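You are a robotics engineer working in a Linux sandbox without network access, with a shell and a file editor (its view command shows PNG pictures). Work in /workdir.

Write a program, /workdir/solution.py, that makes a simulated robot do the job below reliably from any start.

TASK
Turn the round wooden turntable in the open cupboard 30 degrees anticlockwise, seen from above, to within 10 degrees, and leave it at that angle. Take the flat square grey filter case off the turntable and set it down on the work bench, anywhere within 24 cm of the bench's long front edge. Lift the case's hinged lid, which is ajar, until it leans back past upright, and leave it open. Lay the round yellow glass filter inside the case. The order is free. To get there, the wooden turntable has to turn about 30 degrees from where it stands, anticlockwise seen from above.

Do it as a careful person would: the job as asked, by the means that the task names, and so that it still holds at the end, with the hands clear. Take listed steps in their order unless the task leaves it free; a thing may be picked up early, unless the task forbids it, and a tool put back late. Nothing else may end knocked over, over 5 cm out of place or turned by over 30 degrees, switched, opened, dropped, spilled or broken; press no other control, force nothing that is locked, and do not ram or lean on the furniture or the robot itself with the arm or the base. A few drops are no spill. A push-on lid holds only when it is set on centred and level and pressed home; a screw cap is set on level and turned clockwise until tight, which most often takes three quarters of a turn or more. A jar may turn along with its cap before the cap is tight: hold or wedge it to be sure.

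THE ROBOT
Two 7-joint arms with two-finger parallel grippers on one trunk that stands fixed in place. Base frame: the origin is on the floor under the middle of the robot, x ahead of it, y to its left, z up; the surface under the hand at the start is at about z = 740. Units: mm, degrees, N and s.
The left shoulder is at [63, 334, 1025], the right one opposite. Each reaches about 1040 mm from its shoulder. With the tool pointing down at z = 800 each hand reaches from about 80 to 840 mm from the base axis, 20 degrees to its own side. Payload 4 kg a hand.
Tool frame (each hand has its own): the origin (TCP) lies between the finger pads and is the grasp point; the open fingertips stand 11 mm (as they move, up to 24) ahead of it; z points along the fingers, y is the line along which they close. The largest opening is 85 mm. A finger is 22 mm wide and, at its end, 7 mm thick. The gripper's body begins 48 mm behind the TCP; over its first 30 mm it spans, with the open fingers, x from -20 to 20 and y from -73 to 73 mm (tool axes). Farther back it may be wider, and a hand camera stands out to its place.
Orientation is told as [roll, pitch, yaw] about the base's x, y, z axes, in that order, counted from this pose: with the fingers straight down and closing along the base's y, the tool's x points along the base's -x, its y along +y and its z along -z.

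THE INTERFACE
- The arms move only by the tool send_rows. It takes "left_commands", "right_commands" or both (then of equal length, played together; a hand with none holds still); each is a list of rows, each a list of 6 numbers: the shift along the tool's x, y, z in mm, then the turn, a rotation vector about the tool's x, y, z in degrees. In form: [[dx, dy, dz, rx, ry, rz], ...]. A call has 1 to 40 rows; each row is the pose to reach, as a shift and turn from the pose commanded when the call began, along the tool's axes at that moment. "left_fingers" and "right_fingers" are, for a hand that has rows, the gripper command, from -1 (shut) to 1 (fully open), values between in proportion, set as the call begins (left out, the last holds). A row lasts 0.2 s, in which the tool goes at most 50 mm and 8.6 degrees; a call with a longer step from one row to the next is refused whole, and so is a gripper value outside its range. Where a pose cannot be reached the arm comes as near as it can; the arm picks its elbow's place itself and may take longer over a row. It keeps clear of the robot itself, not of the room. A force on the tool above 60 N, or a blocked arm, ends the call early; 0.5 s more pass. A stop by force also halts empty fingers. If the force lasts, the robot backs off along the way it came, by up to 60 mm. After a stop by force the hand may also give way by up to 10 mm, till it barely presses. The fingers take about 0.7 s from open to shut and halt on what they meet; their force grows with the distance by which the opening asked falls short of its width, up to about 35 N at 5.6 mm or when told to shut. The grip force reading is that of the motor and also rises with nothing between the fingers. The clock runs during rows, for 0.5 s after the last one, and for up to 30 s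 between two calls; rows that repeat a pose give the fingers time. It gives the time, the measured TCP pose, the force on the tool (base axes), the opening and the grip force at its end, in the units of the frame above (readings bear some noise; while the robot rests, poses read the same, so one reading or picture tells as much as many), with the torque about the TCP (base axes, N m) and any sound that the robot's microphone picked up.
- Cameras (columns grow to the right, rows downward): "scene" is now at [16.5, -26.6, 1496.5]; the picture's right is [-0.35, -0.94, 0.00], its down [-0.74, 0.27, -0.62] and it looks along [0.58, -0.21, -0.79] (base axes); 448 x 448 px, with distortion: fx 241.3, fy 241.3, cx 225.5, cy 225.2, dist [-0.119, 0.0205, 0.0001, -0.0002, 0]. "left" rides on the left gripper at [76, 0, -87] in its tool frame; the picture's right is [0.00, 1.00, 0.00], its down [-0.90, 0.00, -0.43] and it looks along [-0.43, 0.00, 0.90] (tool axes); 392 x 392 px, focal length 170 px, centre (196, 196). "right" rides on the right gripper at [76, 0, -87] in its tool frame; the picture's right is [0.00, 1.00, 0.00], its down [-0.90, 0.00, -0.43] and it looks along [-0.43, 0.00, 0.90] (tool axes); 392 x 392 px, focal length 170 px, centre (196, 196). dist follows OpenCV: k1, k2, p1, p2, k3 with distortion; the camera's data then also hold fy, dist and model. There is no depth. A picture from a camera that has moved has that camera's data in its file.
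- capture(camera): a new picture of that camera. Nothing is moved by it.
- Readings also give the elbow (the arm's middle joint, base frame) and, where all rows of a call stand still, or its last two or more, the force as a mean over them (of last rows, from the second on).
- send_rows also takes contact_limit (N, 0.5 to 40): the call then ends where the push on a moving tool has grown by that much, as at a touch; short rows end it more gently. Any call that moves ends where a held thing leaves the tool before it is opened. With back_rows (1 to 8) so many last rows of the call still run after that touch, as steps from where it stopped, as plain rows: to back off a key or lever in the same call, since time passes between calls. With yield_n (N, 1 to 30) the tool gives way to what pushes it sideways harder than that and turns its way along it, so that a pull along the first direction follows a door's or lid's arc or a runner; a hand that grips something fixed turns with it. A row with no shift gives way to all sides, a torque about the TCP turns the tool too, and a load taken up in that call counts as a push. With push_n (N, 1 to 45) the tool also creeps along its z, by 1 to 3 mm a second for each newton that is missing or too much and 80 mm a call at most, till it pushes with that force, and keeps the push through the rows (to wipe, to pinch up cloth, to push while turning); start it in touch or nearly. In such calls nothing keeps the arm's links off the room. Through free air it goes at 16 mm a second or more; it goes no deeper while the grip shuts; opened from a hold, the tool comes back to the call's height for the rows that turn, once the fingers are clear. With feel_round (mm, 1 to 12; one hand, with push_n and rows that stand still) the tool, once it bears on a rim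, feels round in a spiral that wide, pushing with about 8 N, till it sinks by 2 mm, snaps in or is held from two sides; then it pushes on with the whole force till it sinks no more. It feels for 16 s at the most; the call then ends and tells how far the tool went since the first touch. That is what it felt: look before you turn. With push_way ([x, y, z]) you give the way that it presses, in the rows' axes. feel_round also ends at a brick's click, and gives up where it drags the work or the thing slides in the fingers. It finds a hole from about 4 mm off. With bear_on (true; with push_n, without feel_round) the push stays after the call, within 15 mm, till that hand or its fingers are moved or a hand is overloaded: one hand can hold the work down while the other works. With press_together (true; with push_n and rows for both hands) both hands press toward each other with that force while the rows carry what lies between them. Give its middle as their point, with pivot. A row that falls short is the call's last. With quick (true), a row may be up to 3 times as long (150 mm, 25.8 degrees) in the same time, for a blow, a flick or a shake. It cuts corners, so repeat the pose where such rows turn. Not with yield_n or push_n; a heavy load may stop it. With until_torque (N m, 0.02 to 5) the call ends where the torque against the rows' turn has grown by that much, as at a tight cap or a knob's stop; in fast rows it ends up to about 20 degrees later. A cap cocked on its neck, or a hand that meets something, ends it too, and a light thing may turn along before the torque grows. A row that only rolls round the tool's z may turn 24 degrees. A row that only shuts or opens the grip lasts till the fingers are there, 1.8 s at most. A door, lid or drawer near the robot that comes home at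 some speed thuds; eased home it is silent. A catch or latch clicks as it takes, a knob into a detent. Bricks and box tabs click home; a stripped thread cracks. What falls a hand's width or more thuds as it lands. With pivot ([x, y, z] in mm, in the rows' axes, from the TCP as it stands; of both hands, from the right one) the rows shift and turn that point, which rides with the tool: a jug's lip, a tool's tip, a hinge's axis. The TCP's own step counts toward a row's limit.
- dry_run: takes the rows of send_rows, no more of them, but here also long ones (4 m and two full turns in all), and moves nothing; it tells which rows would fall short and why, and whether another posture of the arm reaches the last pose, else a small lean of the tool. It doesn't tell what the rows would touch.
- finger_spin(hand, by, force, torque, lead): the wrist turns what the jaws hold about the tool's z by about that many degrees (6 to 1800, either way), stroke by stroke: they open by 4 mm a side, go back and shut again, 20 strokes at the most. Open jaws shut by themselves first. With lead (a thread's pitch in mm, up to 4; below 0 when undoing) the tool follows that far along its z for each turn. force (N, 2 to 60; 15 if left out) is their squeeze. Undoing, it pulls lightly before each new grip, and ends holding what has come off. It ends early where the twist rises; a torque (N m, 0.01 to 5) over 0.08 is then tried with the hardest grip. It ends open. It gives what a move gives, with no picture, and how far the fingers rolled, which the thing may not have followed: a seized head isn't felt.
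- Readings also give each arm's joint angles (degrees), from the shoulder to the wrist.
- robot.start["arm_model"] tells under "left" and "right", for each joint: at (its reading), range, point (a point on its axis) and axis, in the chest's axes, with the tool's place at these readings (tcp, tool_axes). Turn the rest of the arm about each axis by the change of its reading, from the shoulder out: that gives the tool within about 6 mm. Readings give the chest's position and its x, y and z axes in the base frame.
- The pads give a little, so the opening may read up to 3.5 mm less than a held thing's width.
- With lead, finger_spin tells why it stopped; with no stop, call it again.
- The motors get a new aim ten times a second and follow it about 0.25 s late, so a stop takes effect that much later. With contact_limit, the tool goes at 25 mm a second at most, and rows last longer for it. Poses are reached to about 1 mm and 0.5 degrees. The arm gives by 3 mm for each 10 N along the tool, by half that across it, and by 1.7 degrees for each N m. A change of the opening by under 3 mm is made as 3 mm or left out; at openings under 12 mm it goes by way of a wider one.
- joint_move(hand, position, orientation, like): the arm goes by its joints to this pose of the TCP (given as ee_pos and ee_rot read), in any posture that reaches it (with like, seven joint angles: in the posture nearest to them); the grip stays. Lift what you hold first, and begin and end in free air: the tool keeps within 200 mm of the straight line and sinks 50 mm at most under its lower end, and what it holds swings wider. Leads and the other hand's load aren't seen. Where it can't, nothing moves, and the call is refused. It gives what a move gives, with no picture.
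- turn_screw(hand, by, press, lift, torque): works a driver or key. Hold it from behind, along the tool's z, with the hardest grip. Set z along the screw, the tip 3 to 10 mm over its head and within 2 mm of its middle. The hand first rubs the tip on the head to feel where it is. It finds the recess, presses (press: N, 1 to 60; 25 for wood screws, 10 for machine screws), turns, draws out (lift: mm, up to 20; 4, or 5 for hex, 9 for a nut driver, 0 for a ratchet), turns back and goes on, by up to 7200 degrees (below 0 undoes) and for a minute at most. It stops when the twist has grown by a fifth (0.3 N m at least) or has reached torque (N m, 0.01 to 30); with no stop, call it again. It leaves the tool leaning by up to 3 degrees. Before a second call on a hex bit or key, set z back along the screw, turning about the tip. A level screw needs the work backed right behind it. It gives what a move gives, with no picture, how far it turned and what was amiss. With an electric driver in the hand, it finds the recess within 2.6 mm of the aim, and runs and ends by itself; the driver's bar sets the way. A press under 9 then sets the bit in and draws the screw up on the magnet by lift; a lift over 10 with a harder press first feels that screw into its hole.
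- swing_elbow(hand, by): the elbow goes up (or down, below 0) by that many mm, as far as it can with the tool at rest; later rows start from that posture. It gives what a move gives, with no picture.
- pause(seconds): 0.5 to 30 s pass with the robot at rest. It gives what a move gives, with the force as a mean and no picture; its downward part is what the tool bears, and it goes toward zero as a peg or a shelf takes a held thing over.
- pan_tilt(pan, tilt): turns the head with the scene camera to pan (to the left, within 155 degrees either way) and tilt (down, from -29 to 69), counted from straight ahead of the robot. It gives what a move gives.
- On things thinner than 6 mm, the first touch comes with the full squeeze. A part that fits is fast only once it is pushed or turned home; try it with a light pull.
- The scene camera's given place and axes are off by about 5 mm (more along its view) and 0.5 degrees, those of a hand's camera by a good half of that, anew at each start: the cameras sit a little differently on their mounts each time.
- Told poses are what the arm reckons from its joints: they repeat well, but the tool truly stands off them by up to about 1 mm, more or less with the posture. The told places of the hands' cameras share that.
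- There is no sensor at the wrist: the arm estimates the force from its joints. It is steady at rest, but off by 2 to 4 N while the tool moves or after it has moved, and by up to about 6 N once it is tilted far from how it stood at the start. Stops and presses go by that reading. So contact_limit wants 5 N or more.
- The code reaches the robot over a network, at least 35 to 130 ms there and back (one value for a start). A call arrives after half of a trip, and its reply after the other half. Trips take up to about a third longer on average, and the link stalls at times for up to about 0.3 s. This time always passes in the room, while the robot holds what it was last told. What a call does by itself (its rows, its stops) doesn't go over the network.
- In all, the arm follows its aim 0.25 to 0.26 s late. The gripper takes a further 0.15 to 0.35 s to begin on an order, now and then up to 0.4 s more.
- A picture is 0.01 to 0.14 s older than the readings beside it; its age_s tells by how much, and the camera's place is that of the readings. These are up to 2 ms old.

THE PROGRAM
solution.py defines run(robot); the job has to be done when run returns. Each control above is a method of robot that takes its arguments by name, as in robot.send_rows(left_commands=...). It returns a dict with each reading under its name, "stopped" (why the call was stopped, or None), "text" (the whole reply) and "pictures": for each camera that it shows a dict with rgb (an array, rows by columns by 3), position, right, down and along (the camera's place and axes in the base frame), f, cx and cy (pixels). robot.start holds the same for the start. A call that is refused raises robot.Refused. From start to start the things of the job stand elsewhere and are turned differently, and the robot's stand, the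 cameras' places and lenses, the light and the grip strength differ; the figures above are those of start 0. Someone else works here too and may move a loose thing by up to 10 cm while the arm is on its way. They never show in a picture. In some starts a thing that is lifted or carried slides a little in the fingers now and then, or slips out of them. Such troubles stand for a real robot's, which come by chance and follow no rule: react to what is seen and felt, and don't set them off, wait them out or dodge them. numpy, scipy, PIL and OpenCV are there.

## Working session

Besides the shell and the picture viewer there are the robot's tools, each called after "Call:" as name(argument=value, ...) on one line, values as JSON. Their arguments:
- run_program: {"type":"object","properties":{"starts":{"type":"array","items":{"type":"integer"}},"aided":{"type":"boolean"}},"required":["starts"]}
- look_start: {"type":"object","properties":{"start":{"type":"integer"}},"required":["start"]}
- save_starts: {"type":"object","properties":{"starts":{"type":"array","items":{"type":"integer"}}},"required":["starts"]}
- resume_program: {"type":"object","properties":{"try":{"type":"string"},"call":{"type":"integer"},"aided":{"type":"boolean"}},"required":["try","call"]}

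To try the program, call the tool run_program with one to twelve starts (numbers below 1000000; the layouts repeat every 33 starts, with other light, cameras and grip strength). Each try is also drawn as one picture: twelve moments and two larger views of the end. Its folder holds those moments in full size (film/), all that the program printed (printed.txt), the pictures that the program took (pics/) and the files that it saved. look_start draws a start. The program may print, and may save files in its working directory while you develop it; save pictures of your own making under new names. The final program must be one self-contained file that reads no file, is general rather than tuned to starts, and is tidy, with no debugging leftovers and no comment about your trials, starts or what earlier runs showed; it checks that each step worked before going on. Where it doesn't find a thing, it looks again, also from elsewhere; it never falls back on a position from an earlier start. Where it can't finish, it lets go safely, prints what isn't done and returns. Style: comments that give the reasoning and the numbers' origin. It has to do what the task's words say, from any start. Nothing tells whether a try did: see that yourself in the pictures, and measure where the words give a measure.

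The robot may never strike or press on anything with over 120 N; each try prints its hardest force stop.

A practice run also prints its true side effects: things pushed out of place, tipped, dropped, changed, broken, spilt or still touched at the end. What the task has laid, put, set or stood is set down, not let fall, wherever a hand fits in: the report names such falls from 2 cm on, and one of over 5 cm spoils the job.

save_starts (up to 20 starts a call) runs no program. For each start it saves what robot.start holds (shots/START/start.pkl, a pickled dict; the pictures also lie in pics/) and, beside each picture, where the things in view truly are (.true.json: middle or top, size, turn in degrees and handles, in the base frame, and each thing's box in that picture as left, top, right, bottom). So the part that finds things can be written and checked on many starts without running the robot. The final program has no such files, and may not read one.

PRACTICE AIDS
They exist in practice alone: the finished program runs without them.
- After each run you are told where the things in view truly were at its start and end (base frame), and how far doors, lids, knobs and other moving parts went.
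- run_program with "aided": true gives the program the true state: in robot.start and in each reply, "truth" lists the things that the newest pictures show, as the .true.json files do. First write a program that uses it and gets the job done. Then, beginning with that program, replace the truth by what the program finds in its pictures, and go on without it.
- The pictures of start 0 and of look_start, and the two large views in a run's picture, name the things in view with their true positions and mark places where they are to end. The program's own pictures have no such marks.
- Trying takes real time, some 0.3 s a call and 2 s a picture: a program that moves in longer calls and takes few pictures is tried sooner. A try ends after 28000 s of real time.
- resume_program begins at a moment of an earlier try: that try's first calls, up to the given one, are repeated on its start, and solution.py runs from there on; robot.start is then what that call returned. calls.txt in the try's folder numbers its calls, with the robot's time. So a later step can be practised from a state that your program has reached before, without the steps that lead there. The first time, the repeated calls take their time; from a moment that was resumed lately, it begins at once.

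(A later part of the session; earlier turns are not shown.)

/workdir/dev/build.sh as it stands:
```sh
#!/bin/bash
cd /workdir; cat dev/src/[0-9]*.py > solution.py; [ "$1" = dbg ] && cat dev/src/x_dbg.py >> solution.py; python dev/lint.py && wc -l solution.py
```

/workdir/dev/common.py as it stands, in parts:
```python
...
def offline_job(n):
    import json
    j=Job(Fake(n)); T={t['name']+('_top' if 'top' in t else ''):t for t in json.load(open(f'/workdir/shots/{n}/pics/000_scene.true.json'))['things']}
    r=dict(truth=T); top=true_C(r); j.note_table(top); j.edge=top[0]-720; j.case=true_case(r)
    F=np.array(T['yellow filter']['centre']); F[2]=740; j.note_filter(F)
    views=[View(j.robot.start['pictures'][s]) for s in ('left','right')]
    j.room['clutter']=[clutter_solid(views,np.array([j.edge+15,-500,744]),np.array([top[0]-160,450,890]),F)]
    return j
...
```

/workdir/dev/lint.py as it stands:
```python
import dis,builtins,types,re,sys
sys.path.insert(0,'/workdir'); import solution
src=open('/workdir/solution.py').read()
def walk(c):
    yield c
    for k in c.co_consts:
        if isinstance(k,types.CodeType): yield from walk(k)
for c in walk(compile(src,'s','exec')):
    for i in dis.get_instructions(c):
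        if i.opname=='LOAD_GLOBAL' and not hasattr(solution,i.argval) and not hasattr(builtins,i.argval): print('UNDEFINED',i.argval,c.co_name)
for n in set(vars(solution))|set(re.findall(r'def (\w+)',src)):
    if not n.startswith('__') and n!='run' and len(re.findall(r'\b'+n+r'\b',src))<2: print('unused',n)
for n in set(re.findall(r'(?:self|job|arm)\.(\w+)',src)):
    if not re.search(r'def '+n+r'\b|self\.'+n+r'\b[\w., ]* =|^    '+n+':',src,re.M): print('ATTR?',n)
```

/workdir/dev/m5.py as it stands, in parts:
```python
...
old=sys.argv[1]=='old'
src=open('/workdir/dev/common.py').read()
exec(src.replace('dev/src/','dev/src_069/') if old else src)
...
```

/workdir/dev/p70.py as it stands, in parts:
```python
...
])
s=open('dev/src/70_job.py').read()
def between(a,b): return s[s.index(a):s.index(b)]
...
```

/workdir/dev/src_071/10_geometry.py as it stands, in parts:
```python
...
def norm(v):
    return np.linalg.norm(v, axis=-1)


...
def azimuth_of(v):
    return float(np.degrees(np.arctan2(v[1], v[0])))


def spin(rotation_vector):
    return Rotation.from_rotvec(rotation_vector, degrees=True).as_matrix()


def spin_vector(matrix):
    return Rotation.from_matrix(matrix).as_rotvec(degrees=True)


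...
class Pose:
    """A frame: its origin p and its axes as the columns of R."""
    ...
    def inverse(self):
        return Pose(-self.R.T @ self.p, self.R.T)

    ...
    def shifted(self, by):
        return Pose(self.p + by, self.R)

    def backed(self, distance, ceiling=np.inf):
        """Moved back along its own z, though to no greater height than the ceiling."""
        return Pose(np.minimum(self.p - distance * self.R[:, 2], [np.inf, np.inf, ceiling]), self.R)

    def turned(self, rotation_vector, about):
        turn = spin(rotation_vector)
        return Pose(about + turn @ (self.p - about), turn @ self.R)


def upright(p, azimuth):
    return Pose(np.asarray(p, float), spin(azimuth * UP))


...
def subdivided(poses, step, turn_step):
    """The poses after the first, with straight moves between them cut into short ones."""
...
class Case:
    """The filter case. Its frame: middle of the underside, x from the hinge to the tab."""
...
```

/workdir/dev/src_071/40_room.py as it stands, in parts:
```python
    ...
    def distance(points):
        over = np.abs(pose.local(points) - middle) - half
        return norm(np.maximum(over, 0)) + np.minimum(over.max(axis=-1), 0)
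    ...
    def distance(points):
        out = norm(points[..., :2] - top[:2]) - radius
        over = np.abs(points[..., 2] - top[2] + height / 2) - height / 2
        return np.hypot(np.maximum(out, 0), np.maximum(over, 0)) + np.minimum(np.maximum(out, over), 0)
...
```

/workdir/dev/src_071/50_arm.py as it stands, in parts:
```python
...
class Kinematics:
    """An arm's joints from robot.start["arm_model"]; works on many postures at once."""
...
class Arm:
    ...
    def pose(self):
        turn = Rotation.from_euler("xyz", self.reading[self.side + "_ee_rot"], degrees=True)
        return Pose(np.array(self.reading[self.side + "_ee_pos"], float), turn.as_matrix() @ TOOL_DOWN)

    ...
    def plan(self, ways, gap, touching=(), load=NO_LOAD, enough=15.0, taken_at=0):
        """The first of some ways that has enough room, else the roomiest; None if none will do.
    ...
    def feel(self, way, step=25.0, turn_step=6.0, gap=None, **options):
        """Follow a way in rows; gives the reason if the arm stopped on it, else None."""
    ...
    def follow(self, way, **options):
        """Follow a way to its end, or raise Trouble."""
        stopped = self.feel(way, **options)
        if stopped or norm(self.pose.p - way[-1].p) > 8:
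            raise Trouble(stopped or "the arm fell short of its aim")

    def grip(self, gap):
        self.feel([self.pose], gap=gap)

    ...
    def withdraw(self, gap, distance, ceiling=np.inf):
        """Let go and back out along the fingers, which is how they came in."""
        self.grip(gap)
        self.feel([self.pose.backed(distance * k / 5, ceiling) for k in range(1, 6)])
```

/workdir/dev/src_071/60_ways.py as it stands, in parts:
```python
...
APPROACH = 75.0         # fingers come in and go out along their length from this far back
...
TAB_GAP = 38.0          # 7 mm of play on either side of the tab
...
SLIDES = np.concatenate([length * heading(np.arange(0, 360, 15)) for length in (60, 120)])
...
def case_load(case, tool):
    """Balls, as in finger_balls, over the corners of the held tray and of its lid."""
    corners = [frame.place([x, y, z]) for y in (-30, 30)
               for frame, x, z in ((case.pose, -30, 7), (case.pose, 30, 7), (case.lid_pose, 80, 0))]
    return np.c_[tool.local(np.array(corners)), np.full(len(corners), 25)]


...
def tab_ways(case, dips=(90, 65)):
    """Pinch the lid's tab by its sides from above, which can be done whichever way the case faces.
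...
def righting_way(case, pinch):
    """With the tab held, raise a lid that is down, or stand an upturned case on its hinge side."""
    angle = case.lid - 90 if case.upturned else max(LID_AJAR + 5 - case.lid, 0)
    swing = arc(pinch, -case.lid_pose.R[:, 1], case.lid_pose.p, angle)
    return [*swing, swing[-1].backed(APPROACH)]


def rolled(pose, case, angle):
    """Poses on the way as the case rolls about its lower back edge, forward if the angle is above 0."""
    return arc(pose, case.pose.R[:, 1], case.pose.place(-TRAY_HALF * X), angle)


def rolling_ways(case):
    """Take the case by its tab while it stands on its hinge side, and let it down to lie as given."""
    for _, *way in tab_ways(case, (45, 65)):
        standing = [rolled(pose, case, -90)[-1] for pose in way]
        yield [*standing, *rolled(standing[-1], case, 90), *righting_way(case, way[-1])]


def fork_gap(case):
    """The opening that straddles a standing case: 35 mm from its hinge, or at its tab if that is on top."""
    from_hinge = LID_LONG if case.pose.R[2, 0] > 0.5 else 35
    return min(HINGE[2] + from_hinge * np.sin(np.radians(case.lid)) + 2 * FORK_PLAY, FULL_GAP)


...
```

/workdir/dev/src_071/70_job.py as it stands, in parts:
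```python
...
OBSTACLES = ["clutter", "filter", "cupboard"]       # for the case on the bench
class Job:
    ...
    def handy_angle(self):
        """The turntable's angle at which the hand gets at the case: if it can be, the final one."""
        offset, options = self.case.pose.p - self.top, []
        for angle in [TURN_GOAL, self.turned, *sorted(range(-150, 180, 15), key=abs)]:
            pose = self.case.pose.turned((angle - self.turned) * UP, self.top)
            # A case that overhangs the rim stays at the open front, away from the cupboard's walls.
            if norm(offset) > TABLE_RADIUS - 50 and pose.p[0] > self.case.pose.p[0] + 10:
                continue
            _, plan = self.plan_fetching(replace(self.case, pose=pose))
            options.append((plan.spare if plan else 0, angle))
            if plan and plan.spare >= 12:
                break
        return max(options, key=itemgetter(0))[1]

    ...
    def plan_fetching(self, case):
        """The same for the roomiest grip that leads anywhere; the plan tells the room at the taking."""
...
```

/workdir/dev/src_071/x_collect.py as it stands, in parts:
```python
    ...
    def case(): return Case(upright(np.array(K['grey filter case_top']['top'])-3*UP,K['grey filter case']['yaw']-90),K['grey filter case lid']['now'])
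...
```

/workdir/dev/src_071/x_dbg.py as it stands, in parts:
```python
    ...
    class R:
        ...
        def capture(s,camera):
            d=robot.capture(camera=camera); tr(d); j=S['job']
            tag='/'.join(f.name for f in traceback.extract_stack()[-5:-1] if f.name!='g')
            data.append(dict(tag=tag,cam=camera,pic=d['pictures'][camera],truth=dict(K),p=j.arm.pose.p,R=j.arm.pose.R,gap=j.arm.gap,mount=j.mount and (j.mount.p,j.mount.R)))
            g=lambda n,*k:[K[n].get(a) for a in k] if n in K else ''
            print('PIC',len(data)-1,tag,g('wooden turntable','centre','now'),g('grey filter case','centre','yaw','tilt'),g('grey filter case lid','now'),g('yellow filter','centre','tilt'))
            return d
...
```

Call:
resume_program(try="073_start353", call=35, aided=true)

```text
start 353: the program ran to its end; ended at 135 s after 0 calls; force stops 0; side effects: filter case tipped; filter case lid is still touched; picture: runs/075_start353/film.png
truly, at the start (base frame, mm): wooden turntable middle [910.0, -190.0, 973.0], turned to -0.0 degrees (shut 0.0, open 360.0); grey filter case middle [848.0, -123.0, 990.0], turned -4.0 degrees; bench front strip top [315.0, 0.0, 740.0], turned -90.0 degrees; grey filter case lid middle [848.0, -118.0, 1020.0], turned to 24.6 degrees (shut 0.0, open 125.0); yellow filter middle [221.0, 22.0, 743.0], turned 168.0 degrees; grey filter case top [848.0, -122.0, 986.0], turned -4.0 degrees; wide-angle lens front cap middle [482.0, 68.0, 841.0], turned -70.0 degrees; wide-angle lens focus ring middle [482.0, 68.0, 804.0], turned to 0.0 degrees (shut 0.0, open 120.0); wide-angle lens middle [482.0, 68.0, 792.0], turned -70.0 degrees; reportage lens front cap middle [572.0, 0.0, 829.0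], turned -82.0 degrees; ultra-wide lens front cap middle [480.0, -70.0, 799.0], turned -115.0 degrees
truly, at the end (base frame, mm): wooden turntable middle [910.0, -190.0, 973.0], turned to 29.1 degrees (shut 0.0, open 360.0); grey filter case middle [212.0, -368.0, 787.0], turned -107.0 degrees; bench front strip top [315.0, 0.0, 740.0], turned -90.0 degrees; grey filter case lid middle [216.0, -370.0, 776.0], turned to 3.2 degrees (shut 0.0, open 125.0); yellow filter middle [221.0, 22.0, 743.0], turned 168.0 degrees; grey filter case top [210.0, -367.0, 790.0], turned -107.0 degrees; right cupboard door middle [646.0, -455.0, 990.0], turned to 128.0 degrees (shut 0.0, open 128.0); camera battery middle [506.0, -591.0, 750.0], turned -70.0 degrees; ultra-wide lens front cap middle [480.0, -70.0, 799.0], turned -115.0 degrees; ultra-wide lens focus ring middle [480.0, -70.0, 787.0], turned to 0.0 degrees (shut 0.0, open 120.0); ultra-wide lens middle [480.0, -70.0, 771.0], turned -115.0 degrees; small lens hood middle [515.0, -735.0, 757.0], turned -80.0 degrees; reportage lens front cap middle [572.0, 0.0, 829.0], turned -82.0 degrees
truly, parts that move: wooden turntable turns from 0 (shut) to 360 (open) degrees: -0 at the start, -0 to 29.1 on the way, 29.1 at the end; grey filter case lid turns from 0 (shut) to 125 (open) degrees: 24.6 at the start, 3.2 to 24.6 on the way, 3.2 at the end; wide-angle lens focus ring turns from 0 (shut) to 120 (open) degrees: 0 at the start, 0 to 0 on the way, 0 at the end; right cupboard door turns from 0 (shut) to 128 (open) degrees: 128 at the start, 128 to 128 on the way, 128 at the end; ultra-wide lens focus ring turns from 0 (shut) to 120 (open) degrees: 0 at the start, 0 to 0 on the way, 0 at the end; telephoto lens aperture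 ring turns from 0 (shut) to 51 (open) degrees: 0 at the start, 0 to 0 on the way, 0 at the end; portrait lens focus ring turns from 0 (shut) to 120 (open) degrees: 0 at the start, 0 to 0 on the way, 0 at the end; left cupboard door turns from 0 (shut) to 125 (open) degrees: 0 at the start, 0 to 0 on the way, 0 at the end
[385.0, -389.6, 935.8] [0.2, 61.1, 78.6] 0.0 stopped in row 7 (right hand): the held thing left the tool; the commanded pose is now the measured one None
ts allow a turn about the tool's z of: [240.0, -170.0]
chest position: [-0.0, 0.1, 1024.8]
chest axes: [[1.0, 0.0, 0.0], [0.0, 1.0, 0.0], [0.0, 0.0, 1.0]]
head pan, tilt: [-10.0, 50.0]
heard: thud
stopped in row 7 (right hand): the held thing left the tool; the commanded pose is now the measured one
```

Call:
resume_program(try="073_start352", call=106)

```text
start 352: the program ran to its end; ended at 272 s after 0 calls; force stops 0; side effects: filter case tipped; filter case lid is still touched; picture: runs/076_start352/film.png
truly, at the start (base frame, mm): wooden turntable middle [910.0, -140.0, 973.0], turned to -0.0 degrees (shut 0.0, open 360.0); grey filter case middle [834.0, -35.0, 990.0], turned -135.0 degrees; bench front strip top [315.0, 50.0, 740.0], turned -90.0 degrees; grey filter case lid middle [838.0, -38.0, 1020.0], turned to 24.6 degrees (shut 0.0, open 125.0); yellow filter middle [374.0, 85.0, 743.0], turned 153.0 degrees; grey filter case top [835.0, -35.0, 986.0], turned -135.0 degrees; wide-angle lens front cap middle [482.0, 118.0, 841.0], turned -70.0 degrees; wide-angle lens focus ring middle [482.0, 118.0, 804.0], turned to 0.0 degrees (shut 0.0, open 120.0); wide-angle lens middle [482.0, 118.0, 792.0], turned -70.0 degrees; right cupboard door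 middle [646.0, -405.0, 990.0], turned to 128.0 degrees (shut 0.0, open 128.0)
truly, at the end (base frame, mm): wooden turntable middle [910.0, -140.0, 973.0], turned to 29.5 degrees (shut 0.0, open 360.0); grey filter case middle [522.0, -253.0, 754.0], turned 163.0 degrees; bench front strip top [315.0, 50.0, 740.0], turned -90.0 degrees; grey filter case lid middle [522.0, -254.0, 742.0], turned to 2.6 degrees (shut 0.0, open 125.0); yellow filter middle [374.0, 85.0, 743.0], turned 153.0 degrees; grey filter case top [523.0, -253.0, 758.0], turned 163.0 degrees; camera battery middle [506.0, -541.0, 750.0], turned -70.0 degrees; right cupboard door middle [646.0, -405.0, 990.0], turned to 128.0 degrees (shut 0.0, open 128.0); ultra-wide lens middle [480.0, -20.0, 771.0], turned -115.0 degrees; rear lens cap middle [480.0, -20.0, 747.0], turned -115.0 degrees; ultra-wide lens front cap middle [480.0, -20.0, 799.0], turned -115.0 degrees; camera lens cap middle [612.0, -638.0, 772.0], turned -90.0 degrees; reportage lens middle [572.0, 50.0, 786.0], turned -82.0 degrees; reportage lens focus ring middle [572.0, 50.0, 799.0], turned to 0.0 degrees (shut 0.0, open 120.0); compact camera middle [655.0, -641.0, 775.0], turned -90.0 degrees; reportage lens front cap middle [572.0, 50.0, 829.0], turned -82.0 degrees
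truly, parts that move: wooden turntable turns from 0 (shut) to 360 (open) degrees: -0 at the start, -0 to 29.5 on the way, 29.5 at the end; grey filter case lid turns from 0 (shut) to 125 (open) degrees: 24.6 at the start, 2.6 to 24.6 on the way, 2.6 at the end; wide-angle lens focus ring turns from 0 (shut) to 120 (open) degrees: 0 at the start, 0 to 0 on the way, 0 at the end; right cupboard door turns from 0 (shut) to 128 (open) degrees: 128 at the start, 128 to 128 on the way, 128 at the end; ultra-wide lens focus ring turns from 0 (shut) to 120 (open) degrees: 0 at the start, 0 to 0 on the way, 0 at the end; ultra-wide lens aperture ring turns from 0 (shut) to 51 (open) degrees: 0 at the start, 0 to 0 on the way, 0 at the end; reportage lens focus ring turns from 0 (shut) to 120 (open) degrees: 0 at the start, 0 to 0 on the way, 0 at the end
[504.8, -309.6, 764.1] [0.0, 0.0, 72.8] 24.0 None None
 34.6
right_joint angles: [4.5, 41.4, 3.0, 106.7, -3.8, 32.0, -106.2]
right_elbow: [338.1, -314.0, 1340.0]
right joints allow a turn about the tool's z of: [120.0, -340.0]
chest position: [0.1, 0.1, 1024.8]
chest axes: [[1.0, 0.0, 0.0], [0.0, 1.0, 0.0], [0.0, 0.0, 1.0]]
head pan, tilt: [-10.1, 50.0]
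```

```bash
cd /workdir; for d in runs/07[123]_*; do echo -n "$(basename $d | cut -c10-) $(stat -c %y $d/printed.txt | cut -c12-16); "; done; echo; sed -n 14,50p dev/src/10_geometry.py; grep -n "class Case" -A75 dev/src/*.py | cut -d- -f3- | head -110
```

```text
328 09:53; 330 10:22; 331 10:20; 332 10:20; 333 10:19; 334 10:20; 335 10:19; 336 10:19; 337 10:20; 338 10:21; 339 10:19; 340 10:19; 341 10:19; 342 10:29; 343 10:28; 344 10:28; 345 10:29; 346 10:31; 347 10:28; 348 10:28; 349 10:29; 350 10:28; 351 10:28; 352 11:49; 353 12:36; 
from scipy import ndimage
from scipy.spatial.transform import Rotation

# ---------------------------------------------------------------------------------------
# What the task asks
# ---------------------------------------------------------------------------------------

TURN_GOAL = 30.0
TURN_SLACK = 4.0        # well inside the 10 degrees allowed
STRIP_DEPTH = 240.0     # the case has to stand this near to the bench's front edge
LID_GOAL = 118.0        # leaves room for the hand over the tray; the hinge stops at 125
LID_ENOUGH = 105.0      # clearly past upright

# ---------------------------------------------------------------------------------------
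# Sizes, as measured on the things and on the hand
# ---------------------------------------------------------------------------------------

BENCH_Z = 740.0                     # as given; the robot's trunk does not rise or sink
TABLE_RADIUS, TABLE_THICK = 165.0, 20.0
TABLE_OVER_BENCH = 243.0            # height of the turntable's top on the cupboard's shelf
TRAY_HALF, TRAY_HIGH, WALL = 47.0, 14.0, 3.0
HINGE = np.array([-48.0, 0.0, 15.0])    # in the case's frame, see Case
LID_LONG = 95.0
LID_AJAR, LID_DOWN = 25.0, 2.6      # down, it rests on its catch
LID_EASED = 10.0                    # off the catch by more than the 7 degrees that a look may err
LID_LEAST = 21.0                    # from this angle on the fingers pass under the lid
TAB_WIDE = 23.0                     # the tab stands 8 mm out from the middle of the lid's free edge
FILTER_RADIUS, FILTER_THICK = 31.5, 7.0
GLASS_RADIUS = 27.0
ON_FLOOR, ON_WALL = WALL, 11.0      # the filter's height in the tray, and propped on the tray's wall
PAD_HALF = 11.0                     # half the width of a finger
FULL_GAP = 85.0

X, Y, UP = np.eye(3)
TOOL_DOWN = np.diag([-1.0, 1.0, -1.0])  # the tool's axes at roll = pitch = yaw = 0


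dev/src/10_geometry.py:162:class Case:
    """The filter case. Its frame: middle of the underside, x from the hinge to the tab."""
    pose: Pose
    lid: float

    @property
    def facing(self):
        return azimuth_of(self.pose.R[:, 0])

    @property
    def upturned(self):
        return self.pose.R[2, 2] < -0.5

    @property
    def on_edge(self):
        return abs(self.pose.R[2, 2]) < 0.5

    @property
    def half_depth(self):
        """How far its corners reach out from its middle along the base's x."""
        return TRAY_HALF * np.abs(self.pose.R[0, :2]).sum()

    @property
    def lid_pose(self):
        """The lid's frame: middle of the hinge, x along the lid, z out of its labelled face."""
        return self.pose @ Pose(HINGE, spin(-self.lid * Y))

    def put(self, place, azimuth):
        """Moved from the origin to a place, and turned there about the vertical."""
        return Case(upright(place, azimuth) @ self.pose, self.lid)

    def seat(self, place):
        """How high over the bench the filter lies if its middle is at a place."""
        out = np.abs(self.pose.local(place)[:2]) - TRAY_HALF
        if out.max() < 2 - WALL - FILTER_RADIUS:        # a look is good to 2 mm
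            return ON_FLOOR
        return ON_WALL if norm(np.maximum(out, 0)) < FILTER_RADIUS - WALL else 0.0


def level_case(lid):
    return Case(upright([0, 0, 0], 0), lid)


# How the case can come to rest after a fall, each at the origin: level with its lid at any angle,
# on its lid, or on one of its four sides. The tab and the hinge stand out, and tilt it by 5 degrees.
UPTURNED = Case(Pose(HINGE * X + WALL * UP, spin(180 * X)) @ level_case(LID_DOWN).lid_pose.inverse(), LID_DOWN)
LYING = [*map(level_case, range(5, 130, 20)), UPTURNED]
STANDING = [Case(Pose(TRAY_HALF * UP, spin(turn)), lid)
            for turn in (90 * X, -90 * X, 85 * Y, -85 * Y) for lid in (LID_AJAR / 3, LID_AJAR)]
```

Call:
resume_program(try="073_start352", call=114)

```text
start 352: the program ran to its end; ended at 296 s after 0 calls; force stops 0; side effects: filter case tipped; picture: runs/077_start352/film.png
truly, at the start (base frame, mm): wooden turntable middle [910.0, -140.0, 973.0], turned to -0.0 degrees (shut 0.0, open 360.0); grey filter case middle [834.0, -35.0, 990.0], turned -135.0 degrees; bench front strip top [315.0, 50.0, 740.0], turned -90.0 degrees; grey filter case lid middle [838.0, -38.0, 1020.0], turned to 24.6 degrees (shut 0.0, open 125.0); yellow filter middle [374.0, 85.0, 743.0], turned 153.0 degrees; grey filter case top [835.0, -35.0, 986.0], turned -135.0 degrees; wide-angle lens front cap middle [482.0, 118.0, 841.0], turned -70.0 degrees; wide-angle lens focus ring middle [482.0, 118.0, 804.0], turned to 0.0 degrees (shut 0.0, open 120.0); wide-angle lens middle [482.0, 118.0, 792.0], turned -70.0 degrees; right cupboard door middle [646.0, -405.0, 990.0], turned to 128.0 degrees (shut 0.0, open 128.0)
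truly, at the end (base frame, mm): wooden turntable middle [910.0, -140.0, 973.0], turned to 29.5 degrees (shut 0.0, open 360.0); grey filter case middle [349.0, -312.0, 788.0], turned -179.0 degrees; bench front strip top [315.0, 50.0, 740.0], turned -90.0 degrees; grey filter case lid middle [349.0, -324.0, 788.0], turned to 2.6 degrees (shut 0.0, open 125.0); yellow filter middle [374.0, 85.0, 743.0], turned 153.0 degrees; grey filter case top [349.0, -308.0, 787.0], turned -179.0 degrees; right cupboard door middle [646.0, -405.0, 990.0], turned to 128.0 degrees (shut 0.0, open 128.0); cupboard wing latch middle [540.0, -495.0, 1172.0], turned to 90.0 degrees (shut 0.0, open 90.0); ultra-wide lens front cap middle [480.0, -20.0, 799.0], turned -115.0 degrees; ultra-wide lens focus ring middle [480.0, -20.0, 787.0], turned to 0.0 degrees (shut 0.0, open 120.0); ultra-wide lens middle [480.0, -20.0, 771.0], turned -115.0 degrees; camera lens cap middle [612.0, -638.0, 772.0], turned -90.0 degrees; ultra-wide lens aperture ring middle [480.0, -20.0, 760.0], turned to 0.0 degrees (shut 0.0, open 51.0); rear lens cap middle [480.0, -20.0, 747.0], turned -115.0 degrees; compact camera middle [655.0, -641.0, 775.0], turned -90.0 degrees
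truly, parts that move: wooden turntable turns from 0 (shut) to 360 (open) degrees: -0 at the start, -0 to 29.5 on the way, 29.5 at the end; grey filter case lid turns from 0 (shut) to 125 (open) degrees: 24.6 at the start, 2.6 to 24.6 on the way, 2.6 at the end; wide-angle lens focus ring turns from 0 (shut) to 120 (open) degrees: 0 at the start, 0 to 0 on the way, 0 at the end; right cupboard door turns from 0 (shut) to 128 (open) degrees: 128 at the start, 128 to 128 on the way, 128 at the end; reportage lens focus ring turns from 0 (shut) to 120 (open) degrees: 0 at the start, 0 to 0 on the way, 0 at the end; cupboard wing latch turns from 0 (shut) to 90 (open) degrees: 90 at the start, 90 to 90 on the way, 90 at the end; ultra-wide lens focus ring turns from 0 (shut) to 120 (open) degrees: 0 at the start, 0 to 0 on the way, 0 at the end; ultra-wide lens aperture ring turns from 0 (shut) to 51 (open) degrees: 0 at the start, 0 to 0 on the way, 0 at the end
[348.8, -369.0, 899.5] [-0.1, -45.1, 90.2] 37.9 None None
 [-0.37, -0.07, -0.22]
right_finger_gap: 37.9
right_grasp_force: 0.1
right_joint angles: [-38.8, 31.4, 4.3, 116.4, -35.5, 71.1, -23.0]
right_elbow: [228.1, -472.0, 1384.0]
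chest position: [0.1, 0.1, 1024.8]
chest axes: [[1.0, 0.0, 0.0], [0.0, 1.0, 0.0], [0.0, 0.0, 1.0]]
head pan, tilt: [-10.1, 50.0]
```

```bash
cd /workdir; cat solution.py; ls runs | tail -3
```

```text
def run(robot):
    s=robot.start
    print(s['right_ee_pos'],s['right_ee_rot'],s['right_finger_gap'],s.get('stopped'),s.get('sound'))
    print(s['text'][-300:])
075_start353
076_start352
077_start352
```

```bash
cd /workdir && cat > dev/probe_head.py <<'EOF'

Kinematics.__init__=lambda s,a,b:None
np.set_printoptions(precision=1,suppress=True,linewidth=200)
def tell(robot,arm,tag):
    K={}
    for t in arm.reading.get('truth',[]): K[t['name']+('_top' if 'top' in t else '')]=t
    g=lambda n,*k:[K[n].get(a) for a in k] if n in K else ''
    r=arm.reading
    print(tag,arm.pose.p,'gap',arm.gap,'F',r['right_wrist_force'],'T',r['right_torque'],g('grey filter case','centre'),g('grey filter case_top','top'),g('grey filter case lid','centre','now'),[l for l in r['text'].split('\n') if l.startswith(('heard','stopped'))])
EOF
cat dev/src/[0-9]*.py dev/probe_head.py > solution.py; cat >> solution.py <<'EOF'
def run(robot):
    arm=Arm(robot,'right',None)
    goal=Case(upright([348.8,-260,740],90),LID_DOWN)
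    way=min(rolling_ways(goal),key=lambda w:norm(w[0].p-arm.pose.p)); print(way[0].p)
    above,front,pinch,*track,_=way
    tell(robot,arm,'start')
    arm.follow([front],step=5,contact_limit=10); tell(robot,arm,'front')
    arm.feel([pinch],step=3,contact_limit=6); tell(robot,arm,f'pinch {pinch.p}')
    arm.grip(0); tell(robot,arm,'grip')
    for k in range(0,len(track),4):
        arm.feel(track[k:k+4],step=15); tell(robot,arm,k)
EOF
```

```text
(no output)
```

Call:
resume_program(try="073_start352", call=114, aided=true)

```text
start 352: the program ran to its end; ended at 315 s after 13 calls; force stops 0; side effects: filter case lid is still touched; picture: runs/078_start352/film.png
truly, at the start (base frame, mm): wooden turntable middle [910.0, -140.0, 973.0], turned to -0.0 degrees (shut 0.0, open 360.0); grey filter case middle [834.0, -35.0, 990.0], turned -135.0 degrees; bench front strip top [315.0, 50.0, 740.0], turned -90.0 degrees; grey filter case lid middle [838.0, -38.0, 1020.0], turned to 24.6 degrees (shut 0.0, open 125.0); yellow filter middle [374.0, 85.0, 743.0], turned 153.0 degrees; grey filter case top [835.0, -35.0, 986.0], turned -135.0 degrees; wide-angle lens front cap middle [482.0, 118.0, 841.0], turned -70.0 degrees; wide-angle lens focus ring middle [482.0, 118.0, 804.0], turned to 0.0 degrees (shut 0.0, open 120.0); wide-angle lens middle [482.0, 118.0, 792.0], turned -70.0 degrees; right cupboard door middle [646.0, -405.0, 990.0], turned to 128.0 degrees (shut 0.0, open 128.0)
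truly, at the end (base frame, mm): wooden turntable middle [910.0, -140.0, 973.0], turned to 29.5 degrees (shut 0.0, open 360.0); grey filter case middle [350.0, -261.0, 772.0], turned -180.0 degrees; bench front strip top [315.0, 50.0, 740.0], turned -90.0 degrees; grey filter case lid middle [350.0, -265.0, 781.0], turned to 0.9 degrees (shut 0.0, open 125.0); yellow filter middle [374.0, 85.0, 743.0], turned 153.0 degrees; grey filter case top [350.0, -261.0, 768.0], turned -180.0 degrees; ultra-wide lens front cap middle [480.0, -20.0, 799.0], turned -115.0 degrees; ultra-wide lens focus ring middle [480.0, -20.0, 787.0], turned to 0.0 degrees (shut 0.0, open 120.0); ultra-wide lens middle [480.0, -20.0, 771.0], turned -115.0 degrees; ultra-wide lens aperture ring middle [480.0, -20.0, 760.0], turned to 0.0 degrees (shut 0.0, open 51.0); rear lens cap middle [480.0, -20.0, 747.0], turned -115.0 degrees; reportage lens front cap middle [572.0, 50.0, 829.0], turned -82.0 degrees; reportage lens focus ring middle [572.0, 50.0, 799.0], turned to 0.0 degrees (shut 0.0, open 120.0); reportage lens middle [572.0, 50.0, 786.0], turned -82.0 degrees; wide-angle lens front cap middle [482.0, 118.0, 841.0], turned -70.0 degrees; wide-angle lens focus ring middle [482.0, 118.0, 804.0], turned to 0.0 degrees (shut 0.0, open 120.0)
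truly, parts that move: wooden turntable turns from 0 (shut) to 360 (open) degrees: -0 at the start, -0 to 29.5 on the way, 29.5 at the end; grey filter case lid turns from 0 (shut) to 125 (open) degrees: 24.6 at the start, 0.9 to 24.6 on the way, 0.9 at the end; wide-angle lens focus ring turns from 0 (shut) to 120 (open) degrees: 0 at the start, 0 to 0 on the way, 0 at the end; right cupboard door turns from 0 (shut) to 128 (open) degrees: 128 at the start, 128 to 128 on the way, 128 at the end; cupboard wing latch turns from 0 (shut) to 90 (open) degrees: 90 at the start, 90 to 90 on the way, 90 at the end; ultra-wide lens focus ring turns from 0 (shut) to 120 (open) degrees: 0 at the start, 0 to 0 on the way, 0 at the end; ultra-wide lens aperture ring turns from 0 (shut) to 51 (open) degrees: 0 at the start, 0 to 0 on the way, 0 at the end; reportage lens focus ring turns from 0 (shut) to 120 (open) degrees: 0 at the start, 0 to 0 on the way, 0 at the end
[ 348.8 -368.6  899.6]
start [ 348.8 -369.   899.5] gap 37.9 F [-0.5, 2.5, 3.2] T [-0.37, -0.07, -0.22]    []
front [ 349.3 -336.4  868.1] gap 37.9 F [-0.9, -1.9, 0.6] T [0.24, -0.25, -0.33]    []
pinch [ 348.8 -336.4  857.8] [ 348.2 -336.5  857.7] gap 37.9 F [-1.3, -1.5, 1.3] T [0.21, -0.19, -0.38]    []
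grip [ 348.2 -336.5  857.8] gap 24.0 F [-3.0, 0.6, 0.8] T [-0.04, -0.36, -0.47]    []
0 [ 348.6 -311.4  861.3] gap 24.0 F [-2.0, -1.1, 2.8] T [0.01, -0.29, -0.29]    []
4 [ 349.5 -286.1  860.6] gap 24.0 F [-3.6, -1.5, 4.0] T [0.27, -0.41, -0.27]    []
8 [ 348.7 -261.2  851.7] gap 24.0 F [-1.7, 0.0, 2.9] T [0.16, -0.39, 0.08]    []
12 [ 348.5 -239.2  840.4] gap 24.0 F [-1.3, 1.0, 1.1] T [-0.02, -0.22, 0.17]    []
16 [ 348.6 -220.2  823.9] gap 24.0 F [-1.6, -1.0, -0.1] T [0.12, -0.24, 0.19]    []
20 [ 349.8 -203.2  805.1] gap 24.0 F [-0.7, -0.5, -1.2] T [0.01, -0.02, 0.13]    []
24 [ 347.9 -193.5  780.9] gap 24.0 F [-0.7, -1.5, 1.2] T [0.32, 0.04, 0.14]    []
28 [ 348.9 -190.7  780.7] gap 24.0 F [-0.8, 0.2, -0.4] T [0.17, -0.02, 0.17]    []
32 [ 348.9 -197.9  802.3] gap 24.0 F [-0.7, 0.6, 1.9] T [0.13, -0.02, 0.11]    []
36 [ 349.1 -209.4  823.1] gap 24.0 F [-1.2, 0.3, 0.5] T [0.18, -0.07, 0.1]    []
```

```bash
cd /workdir && cat > dev/sub.py <<'EOF'
def sub(path,pairs):
    path='/workdir/dev/src/'+path; s=open(path).read()
    for a,b in pairs:
        if isinstance(a,tuple): a=s[s.index(a[0]):s.index(a[1],s.index(a[0]))]
        assert s.count(a)==1,(path,a)
        s=s.replace(a,b)
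    open(path,'w').write(s)
EOF
cat > dev/p71.py <<'EOF'
from sub import sub
sub('60_ways.py',[
(('def rolling_ways(case):','def fork_gap(case):'),
'''def rolling_ways(case):
    """Take the case by its tab while it stands on its hinge side, and let it down to lie as given.

    Rolled quite flat, the lid could be pressed into its catch. So the roll ends with the lid
    ajar, and the tray sinks the rest of the way by its own weight.
    """
    for _, *way in tab_ways(case, (45, 65)):
        standing = [rolled(pose, case, -90)[-1] for pose in way]
        yield [*standing, *rolled(standing[-1], case, 90 - LID_AJAR), *righting_way(case, way[-1])[-2:]]


''')])
sub('70_job.py',[
('''        pose = self.case.pose
        gain = self.room.distance(pose.p + SLIDES, OBSTACLES) - self.room.distance(pose.p[None], OBSTACLES)
''','''        def room(places):
            return np.minimum(self.room.distance(places, OBSTACLES), places[:, 0] - self.edge)

        pose = self.case.pose
        gain = room(pose.p + SLIDES) - room(pose.p[None])
''')])
EOF
python dev/p71.py; cat dev/src/[0-9]*.py dev/probe_head.py > solution.py; cat >> solution.py <<'EOF'
def run(robot):
    arm=Arm(robot,'right',None)
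    def look(tag):
        arm.reading=dict(arm.reading,truth=robot.capture(camera='right').get('truth',[])); tell(robot,arm,tag)
    goal=Case(upright([348.8,-260,740],90),LID_DOWN)
    way=min(rolling_ways(goal),key=lambda w:norm(w[0].p-arm.pose.p)); print(way[0].p)
    above,front,pinch,*track,_=way
    arm.follow([front],step=5,contact_limit=10)
    arm.feel([pinch],step=3,contact_limit=6)
    arm.grip(0)
    for k in range(0,len(track),6):
        arm.feel(track[k:k+6],step=15); look(k)
    arm.withdraw(TAB_GAP,APPROACH); look('off')
EOF
cat > dev/m6.py <<'EOF'
exec(open('/workdir/dev/common.py').read())
for n in range(33):
    j=offline_job(n); t=time.time()
    ang=j.handy_angle(); j.case=replace(j.case,pose=j.case.pose.turned(ang*UP,j.top)); j.turned=ang
    g,p=j.plan_fetching(j.case); grasp=j.case.pose.inverse()@p.way[3]
    tr=np.array([(q@grasp.inverse()).p for q in subdivided(p.way[4:-2],20,6)])
    print(n,'ang',ang,'az',round(azimuth_of(p.way[3].R[:,2])),'->',round(azimuth_of(p.way[-1].R[:,2])),'goal',g.pose.p.round(),round(g.facing),'rows',len(tr),'over100',(tr[:,2]>840).sum(),'over50',(tr[:,2]>790).sum(),round(time.time()-t),flush=True)
EOF
python dev/m6.py
```

```text
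0 ang 30.0 az -15 -> -90 goal [ 357. -260.  740.] 90 rows 41 over100 18 over50 21 1
1 ang 30.0 az -15 -> -90 goal [ 407. -260.  740.] 90 rows 42 over100 18 over50 21 1
2 ang 30.0 az -15 -> -90 goal [ 357. -260.  740.] 90 rows 41 over100 18 over50 21 2
3 ang 30.0 az -15 -> -90 goal [ 407. -260.  740.] 90 rows 41 over100 18 over50 21 2
4 ang 30.0 az -15 -> -90 goal [ 407. -260.  740.] 90 rows 42 over100 18 over50 21 1
5 ang 30.0 az -15 -> -90 goal [ 357. -260.  740.] 90 rows 41 over100 18 over50 21 2
6 ang 30.0 az -15 -> -90 goal [ 357. -260.  740.] 90 rows 41 over100 18 over50 21 2
7 ang 30.0 az -15 -> -90 goal [ 357. -260.  740.] 90 rows 42 over100 18 over50 21 2
8 ang 30.0 az -15 -> -90 goal [ 357. -260.  740.] 90 rows 41 over100 18 over50 21 2
9 ang 30.0 az -15 -> -90 goal [ 357. -260.  740.] 90 rows 41 over100 18 over50 21 1
10 ang 30.0 az -15 -> -90 goal [ 357. -260.  740.] 90 rows 41 over100 18 over50 21 1
11 ang 30.0 az -15 -> -90 goal [ 357. -260.  740.] 90 rows 42 over100 18 over50 21 1
12 ang 30.0 az -15 -> -90 goal [ 407. -260.  740.] 90 rows 42 over100 18 over50 21 2
13 ang 30.0 az -15 -> -90 goal [ 357. -260.  740.] 90 rows 41 over100 18 over50 21 2
14 ang 30.0 az 39 -> -75 goal [ 346. -260.  740.] 105 rows 48 over100 43 over50 46 3
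15 ang 30.0 az -42 -> -120 goal [ 340. -500.  740.] 150 rows 43 over100 19 over50 41 16
16 ang -15 az 30 -> -120 goal [ 340. -530.  740.] 150 rows 68 over100 63 over50 66 46
17 ang 30.0 az -15 -> -90 goal [ 357. -260.  740.] 90 rows 42 over100 18 over50 21 2
18 ang 30.0 az -15 -> -90 goal [ 357. -260.  740.] 90 rows 41 over100 18 over50 21 2
19 ang 30.0 az -15 -> -90 goal [ 357. -260.  740.] 90 rows 41 over100 18 over50 21 2
20 ang 30.0 az -15 -> -90 goal [ 357. -260.  740.] 90 rows 41 over100 18 over50 21 2
21 ang 30.0 az -15 -> -75 goal [ 396. -260.  740.] 105 rows 42 over100 18 over50 21 4
22 ang 30.0 az -15 -> -90 goal [ 357. -260.  740.] 90 rows 41 over100 18 over50 21 2
23 ang 30.0 az 26 -> -60 goal [ 340. -140.  740.] -150 rows 51 over100 46 over50 49 32
24 ang 30.0 az -15 -> -75 goal [ 396. -260.  740.] 105 rows 42 over100 18 over50 21 4
25 ang 30.0 az -15 -> -90 goal [ 357. -260.  740.] 90 rows 42 over100 18 over50 21 2
26 ang 30.0 az -15 -> -90 goal [ 407. -260.  740.] 90 rows 41 over100 18 over50 21 2
27 ang 30.0 az -15 -> -90 goal [ 407. -260.  740.] 90 rows 41 over100 18 over50 21 3
28 ang 30.0 az -15 -> -90 goal [ 357. -260.  740.] 90 rows 41 over100 18 over50 21 2
29 ang 30.0 az -15 -> -90 goal [ 357. -260.  740.] 90 rows 42 over100 18 over50 21 2
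30 ang 30.0 az -15 -> -90 goal [ 357. -260.  740.] 90 rows 41 over100 18 over50 21 2
31 ang 30.0 az 35 -> -75 goal [ 396. -260.  740.] 105 rows 44 over100 39 over50 42 5
32 ang 30.0 az -26 -> -120 goal [ 340. -500.  740.] 150 rows 44 over100 19 over50 22 34
```

Call:
resume_program(try="073_start352", call=114, aided=true)

```text
start 352: the program ran to its end; ended at 312 s after 14 calls; force stops 0; side effects: none; picture: runs/079_start352/film.png
truly, at the start (base frame, mm): wooden turntable middle [910.0, -140.0, 973.0], turned to -0.0 degrees (shut 0.0, open 360.0); grey filter case middle [834.0, -35.0, 990.0], turned -135.0 degrees; bench front strip top [315.0, 50.0, 740.0], turned -90.0 degrees; grey filter case lid middle [838.0, -38.0, 1020.0], turned to 24.6 degrees (shut 0.0, open 125.0); yellow filter middle [374.0, 85.0, 743.0], turned 153.0 degrees; grey filter case top [835.0, -35.0, 986.0], turned -135.0 degrees; wide-angle lens front cap middle [482.0, 118.0, 841.0], turned -70.0 degrees; wide-angle lens focus ring middle [482.0, 118.0, 804.0], turned to 0.0 degrees (shut 0.0, open 120.0); wide-angle lens middle [482.0, 118.0, 792.0], turned -70.0 degrees; right cupboard door middle [646.0, -405.0, 990.0], turned to 128.0 degrees (shut 0.0, open 128.0)
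truly, at the end (base frame, mm): wooden turntable middle [910.0, -140.0, 973.0], turned to 29.5 degrees (shut 0.0, open 360.0); grey filter case middle [350.0, -259.0, 747.0], turned -179.0 degrees; bench front strip top [315.0, 50.0, 740.0], turned -90.0 degrees; grey filter case lid middle [350.0, -265.0, 778.0], turned to 26.4 degrees (shut 0.0, open 125.0); yellow filter middle [374.0, 85.0, 743.0], turned 153.0 degrees; grey filter case top [350.0, -260.0, 743.0], turned -179.0 degrees; ultra-wide lens front cap middle [480.0, -20.0, 799.0], turned -115.0 degrees; ultra-wide lens middle [480.0, -20.0, 771.0], turned -115.0 degrees; reportage lens front cap middle [572.0, 50.0, 829.0], turned -82.0 degrees; wide-angle lens front cap middle [482.0, 118.0, 841.0], turned -70.0 degrees; reportage lens focus ring middle [572.0, 50.0, 799.0], turned to 0.0 degrees (shut 0.0, open 120.0); reportage lens middle [572.0, 50.0, 786.0], turned -82.0 degrees; wide-angle lens focus ring middle [482.0, 118.0, 804.0], turned to 0.0 degrees (shut 0.0, open 120.0); wide-angle lens middle [482.0, 118.0, 792.0], turned -70.0 degrees; right cupboard door middle [646.0, -405.0, 990.0], turned to 128.0 degrees (shut 0.0, open 128.0); camera battery middle [506.0, -541.0, 750.0], turned -70.0 degrees
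truly, parts that move: wooden turntable turns from 0 (shut) to 360 (open) degrees: -0 at the start, -0 to 29.5 on the way, 29.5 at the end; grey filter case lid turns from 0 (shut) to 125 (open) degrees: 24.6 at the start, 2.6 to 34.1 on the way, 26.4 at the end; wide-angle lens focus ring turns from 0 (shut) to 120 (open) degrees: 0 at the start, 0 to 0 on the way, 0 at the end; right cupboard door turns from 0 (shut) to 128 (open) degrees: 128 at the start, 128 to 128 on the way, 128 at the end; cupboard wing latch turns from 0 (shut) to 90 (open) degrees: 90 at the start, 90 to 90 on the way, 90 at the end; ultra-wide lens focus ring turns from 0 (shut) to 120 (open) degrees: 0 at the start, 0 to 0 on the way, 0 at the end; ultra-wide lens aperture ring turns from 0 (shut) to 51 (open) degrees: 0 at the start, 0 to 0 on the way, 0 at the end; reportage lens focus ring turns from 0 (shut) to 120 (open) degrees: 0 at the start, 0 to 0 on the way, 0 at the end
[ 348.8 -368.6  899.6]
0 [ 348.8 -299.1  861.3] gap 24.0 F [-1.5, -0.3, 3.6] T [0.16, -0.28, -0.07] [[349.0, -295.0, 788.0]] [[349.0, -292.0, 785.0]] [[349.0, -306.0, 791.0], 2.6] []
6 [ 348.6 -262.4  853.1] gap 24.0 F [-2.3, -1.3, 2.7] T [0.23, -0.24, -0.02] [[349.0, -283.0, 782.0]] [[349.0, -280.0, 779.0]] [[350.0, -292.0, 789.0], 2.7] []
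12 [ 349.1 -231.   834.3] gap 24.0 F [-1.7, 0.4, 0.0] T [0.04, -0.23, 0.16]  [[350.0, -271.0, 743.0]] [[350.0, -279.0, 784.0], 34.1] []
18 [ 349.1 -208.7  822. ] gap 24.0 F [0.5, -0.7, -1.1] T [0.14, 0.02, 0.02]  [[350.0, -261.0, 745.0]] [[350.0, -265.0, 780.0], 26.4] []
off [ 348.9 -186.1  894.1] gap 37.6 F [-0.8, 0.4, -0.7] T [0.05, -0.01, 0.04] [[350.0, -259.0, 747.0]] [[350.0, -260.0, 743.0]] [[350.0, -265.0, 778.0], 26.4] []
```

```bash
cd /workdir && dev/build.sh >/dev/null; cat > dev/m7.py <<'EOF'
exec(open('/workdir/dev/common.py').read())
def rich(start,goal,grasp):
    turn, down = spin_vector(goal.R @ start.R.T), goal @ grasp
    out=[]
    for high, share, aside, early, (low,by) in itertools.product(CARRY_HEIGHTS, (0.05, 0.35), (0, -90), (0, 0.5),((30,.3),(30,.5),(30,.75),(30,1),(70,.5),(70,1),(170,1))):
        if low>high or (low==high and by!=1): continue
        place = np.r_[(start.p + share * (goal.p - start.p) + aside * Y)[:2], BENCH_Z + high]
        vias = [Pose(place, spin(part * turn) @ start.R) for part in (share, share + early)]
        part=share+early+by*(1-share-early)
        mid=Pose(np.r_[(place+by*(goal.p-place))[:2],BENCH_Z+low],spin(part*turn)@start.R)
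        track = subdivided([start, *vias, mid, goal.shifted(low * UP), goal.shifted(25 * UP)], 75, 24)
        tr=np.array([q.p for q in subdivided([start]+track,20,6)])
        out.append(((tr[:,2]>840).sum()+(tr[:,2]>790).sum()/2,(high,share,aside,early,low,by),[*(pose @ grasp for pose in track), down, down.backed(APPROACH)]))
    return sorted(out,key=itemgetter(0))
for n in map(int,sys.argv[1:]):
    j=offline_job(n); t=time.time()
    ang=-15 if n==16 else 30; j.case=replace(j.case,pose=j.case.pose.turned(ang*UP,j.top)); j.turned=ang
    g,p=j.plan_fetching(j.case); taking=p.way[:6]; grasp=j.case.pose.inverse()@p.way[3]; load=case_load(j.case,p.way[3])
    print(n,'goal',g.pose.p.round(),round(g.facing)); k=0
    for e,par,w in rich(taking[-1]@grasp.inverse(),g.pose,grasp):
        q=j.arm.plan([taking+w],WALL_GAP,['turntable','bench'],load,10,3)
        if q:
            print('   ',e,par,round(q.spare)); k+=1
            if k>=9: break
EOF
(OMP_NUM_THREADS=1 python dev/m7.py 14 23 31 > /tmp/a.txt & OMP_NUM_THREADS=1 python dev/m7.py 15 16 > /tmp/b.txt; wait); cat /tmp/a.txt /tmp/b.txt
```

```text
14 goal [ 346. -260.  740.] 105
    47.5 (170.0, 0.05, -90, 0.5, 30, 1) 4
    54.0 (170.0, 0.05, -90, 0.5, 70, 1) 4
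    61.5 (170.0, 0.05, -90, 0.5, 170, 1) 4
    64.5 (170.0, 0.05, 0, 0.5, 170, 1) 11
23 goal [ 340. -530.  740.] 150
    28.5 (70.0, 0.05, -90, 0.5, 30, 0.75) 3
    29.5 (70.0, 0.05, -90, 0.5, 30, 1) 1
    37.0 (70.0, 0.05, -90, 0.5, 70, 1) 2
    50.5 (170.0, 0.05, 0, 0.5, 30, 0.75) 10
    53.5 (170.0, 0.05, -90, 0.5, 30, 0.75) 5
    56.5 (170.0, 0.05, -90, 0.5, 70, 0.5) 5
    57.0 (170.0, 0.05, -90, 0.5, 30, 1) 5
    57.5 (170.0, 0.05, 0, 0.5, 30, 1) 10
    58.5 (170.0, 0.05, 0, 0.5, 70, 0.5) 10
31 goal [ 396. -260.  740.] 105
    17.5 (70.0, 0.05, -90, 0, 30, 0.3) 1
    18.0 (30.0, 0.05, -90, 0, 30, 1) 2
    18.5 (70.0, 0.05, -90, 0, 30, 0.5) 0
    20.0 (70.0, 0.05, -90, 0, 30, 0.75) 0
    21.0 (70.0, 0.05, -90, 0, 30, 1) 0
    21.0 (170.0, 0.05, -90, 0, 30, 0.3) 0
    23.5 (170.0, 0.05, -90, 0, 30, 0.5) 0
    27.0 (170.0, 0.05, -90, 0, 30, 0.75) 0
    27.0 (170.0, 0.35, 0, 0, 30, 1) 5
15 goal [ 340. -140.  740.] -150
    17.0 (70.0, 0.35, -90, 0, 30, 0.3) 15
    17.5 (70.0, 0.35, -90, 0.5, 30, 0.3) 7
    18.0 (30.0, 0.35, -90, 0, 30, 1) 15
    18.0 (70.0, 0.35, -90, 0, 30, 0.5) 15
    18.5 (70.0, 0.05, -90, 0, 30, 0.5) 2
    18.5 (70.0, 0.35, -90, 0, 30, 0.75) 15
    18.5 (70.0, 0.35, -90, 0.5, 30, 0.5) 7
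    19.0 (70.0, 0.35, -90, 0, 30, 1) 15
    19.0 (70.0, 0.35, -90, 0.5, 30, 0.75) 7
16 goal [ 340. -500.  740.] 150
    53.5 (170.0, 0.05, -90, 0.5, 30, 0.75) 6
    56.5 (170.0, 0.05, -90, 0.5, 70, 0.5) 8
    57.0 (170.0, 0.05, -90, 0.5, 30, 1) 8
    57.5 (170.0, 0.05, 0, 0.5, 30, 1) 12
    60.5 (170.0, 0.05, 0, 0.5, 70, 0.5) 3
    65.0 (170.0, 0.05, -90, 0.5, 70, 1) 8
    67.0 (170.0, 0.05, 0, 0.5, 70, 1) 14
    79.5 (170.0, 0.05, -90, 0.5, 170, 1) 8
    82.5 (170.0, 0.05, 0, 0.5, 170, 1) 14
```

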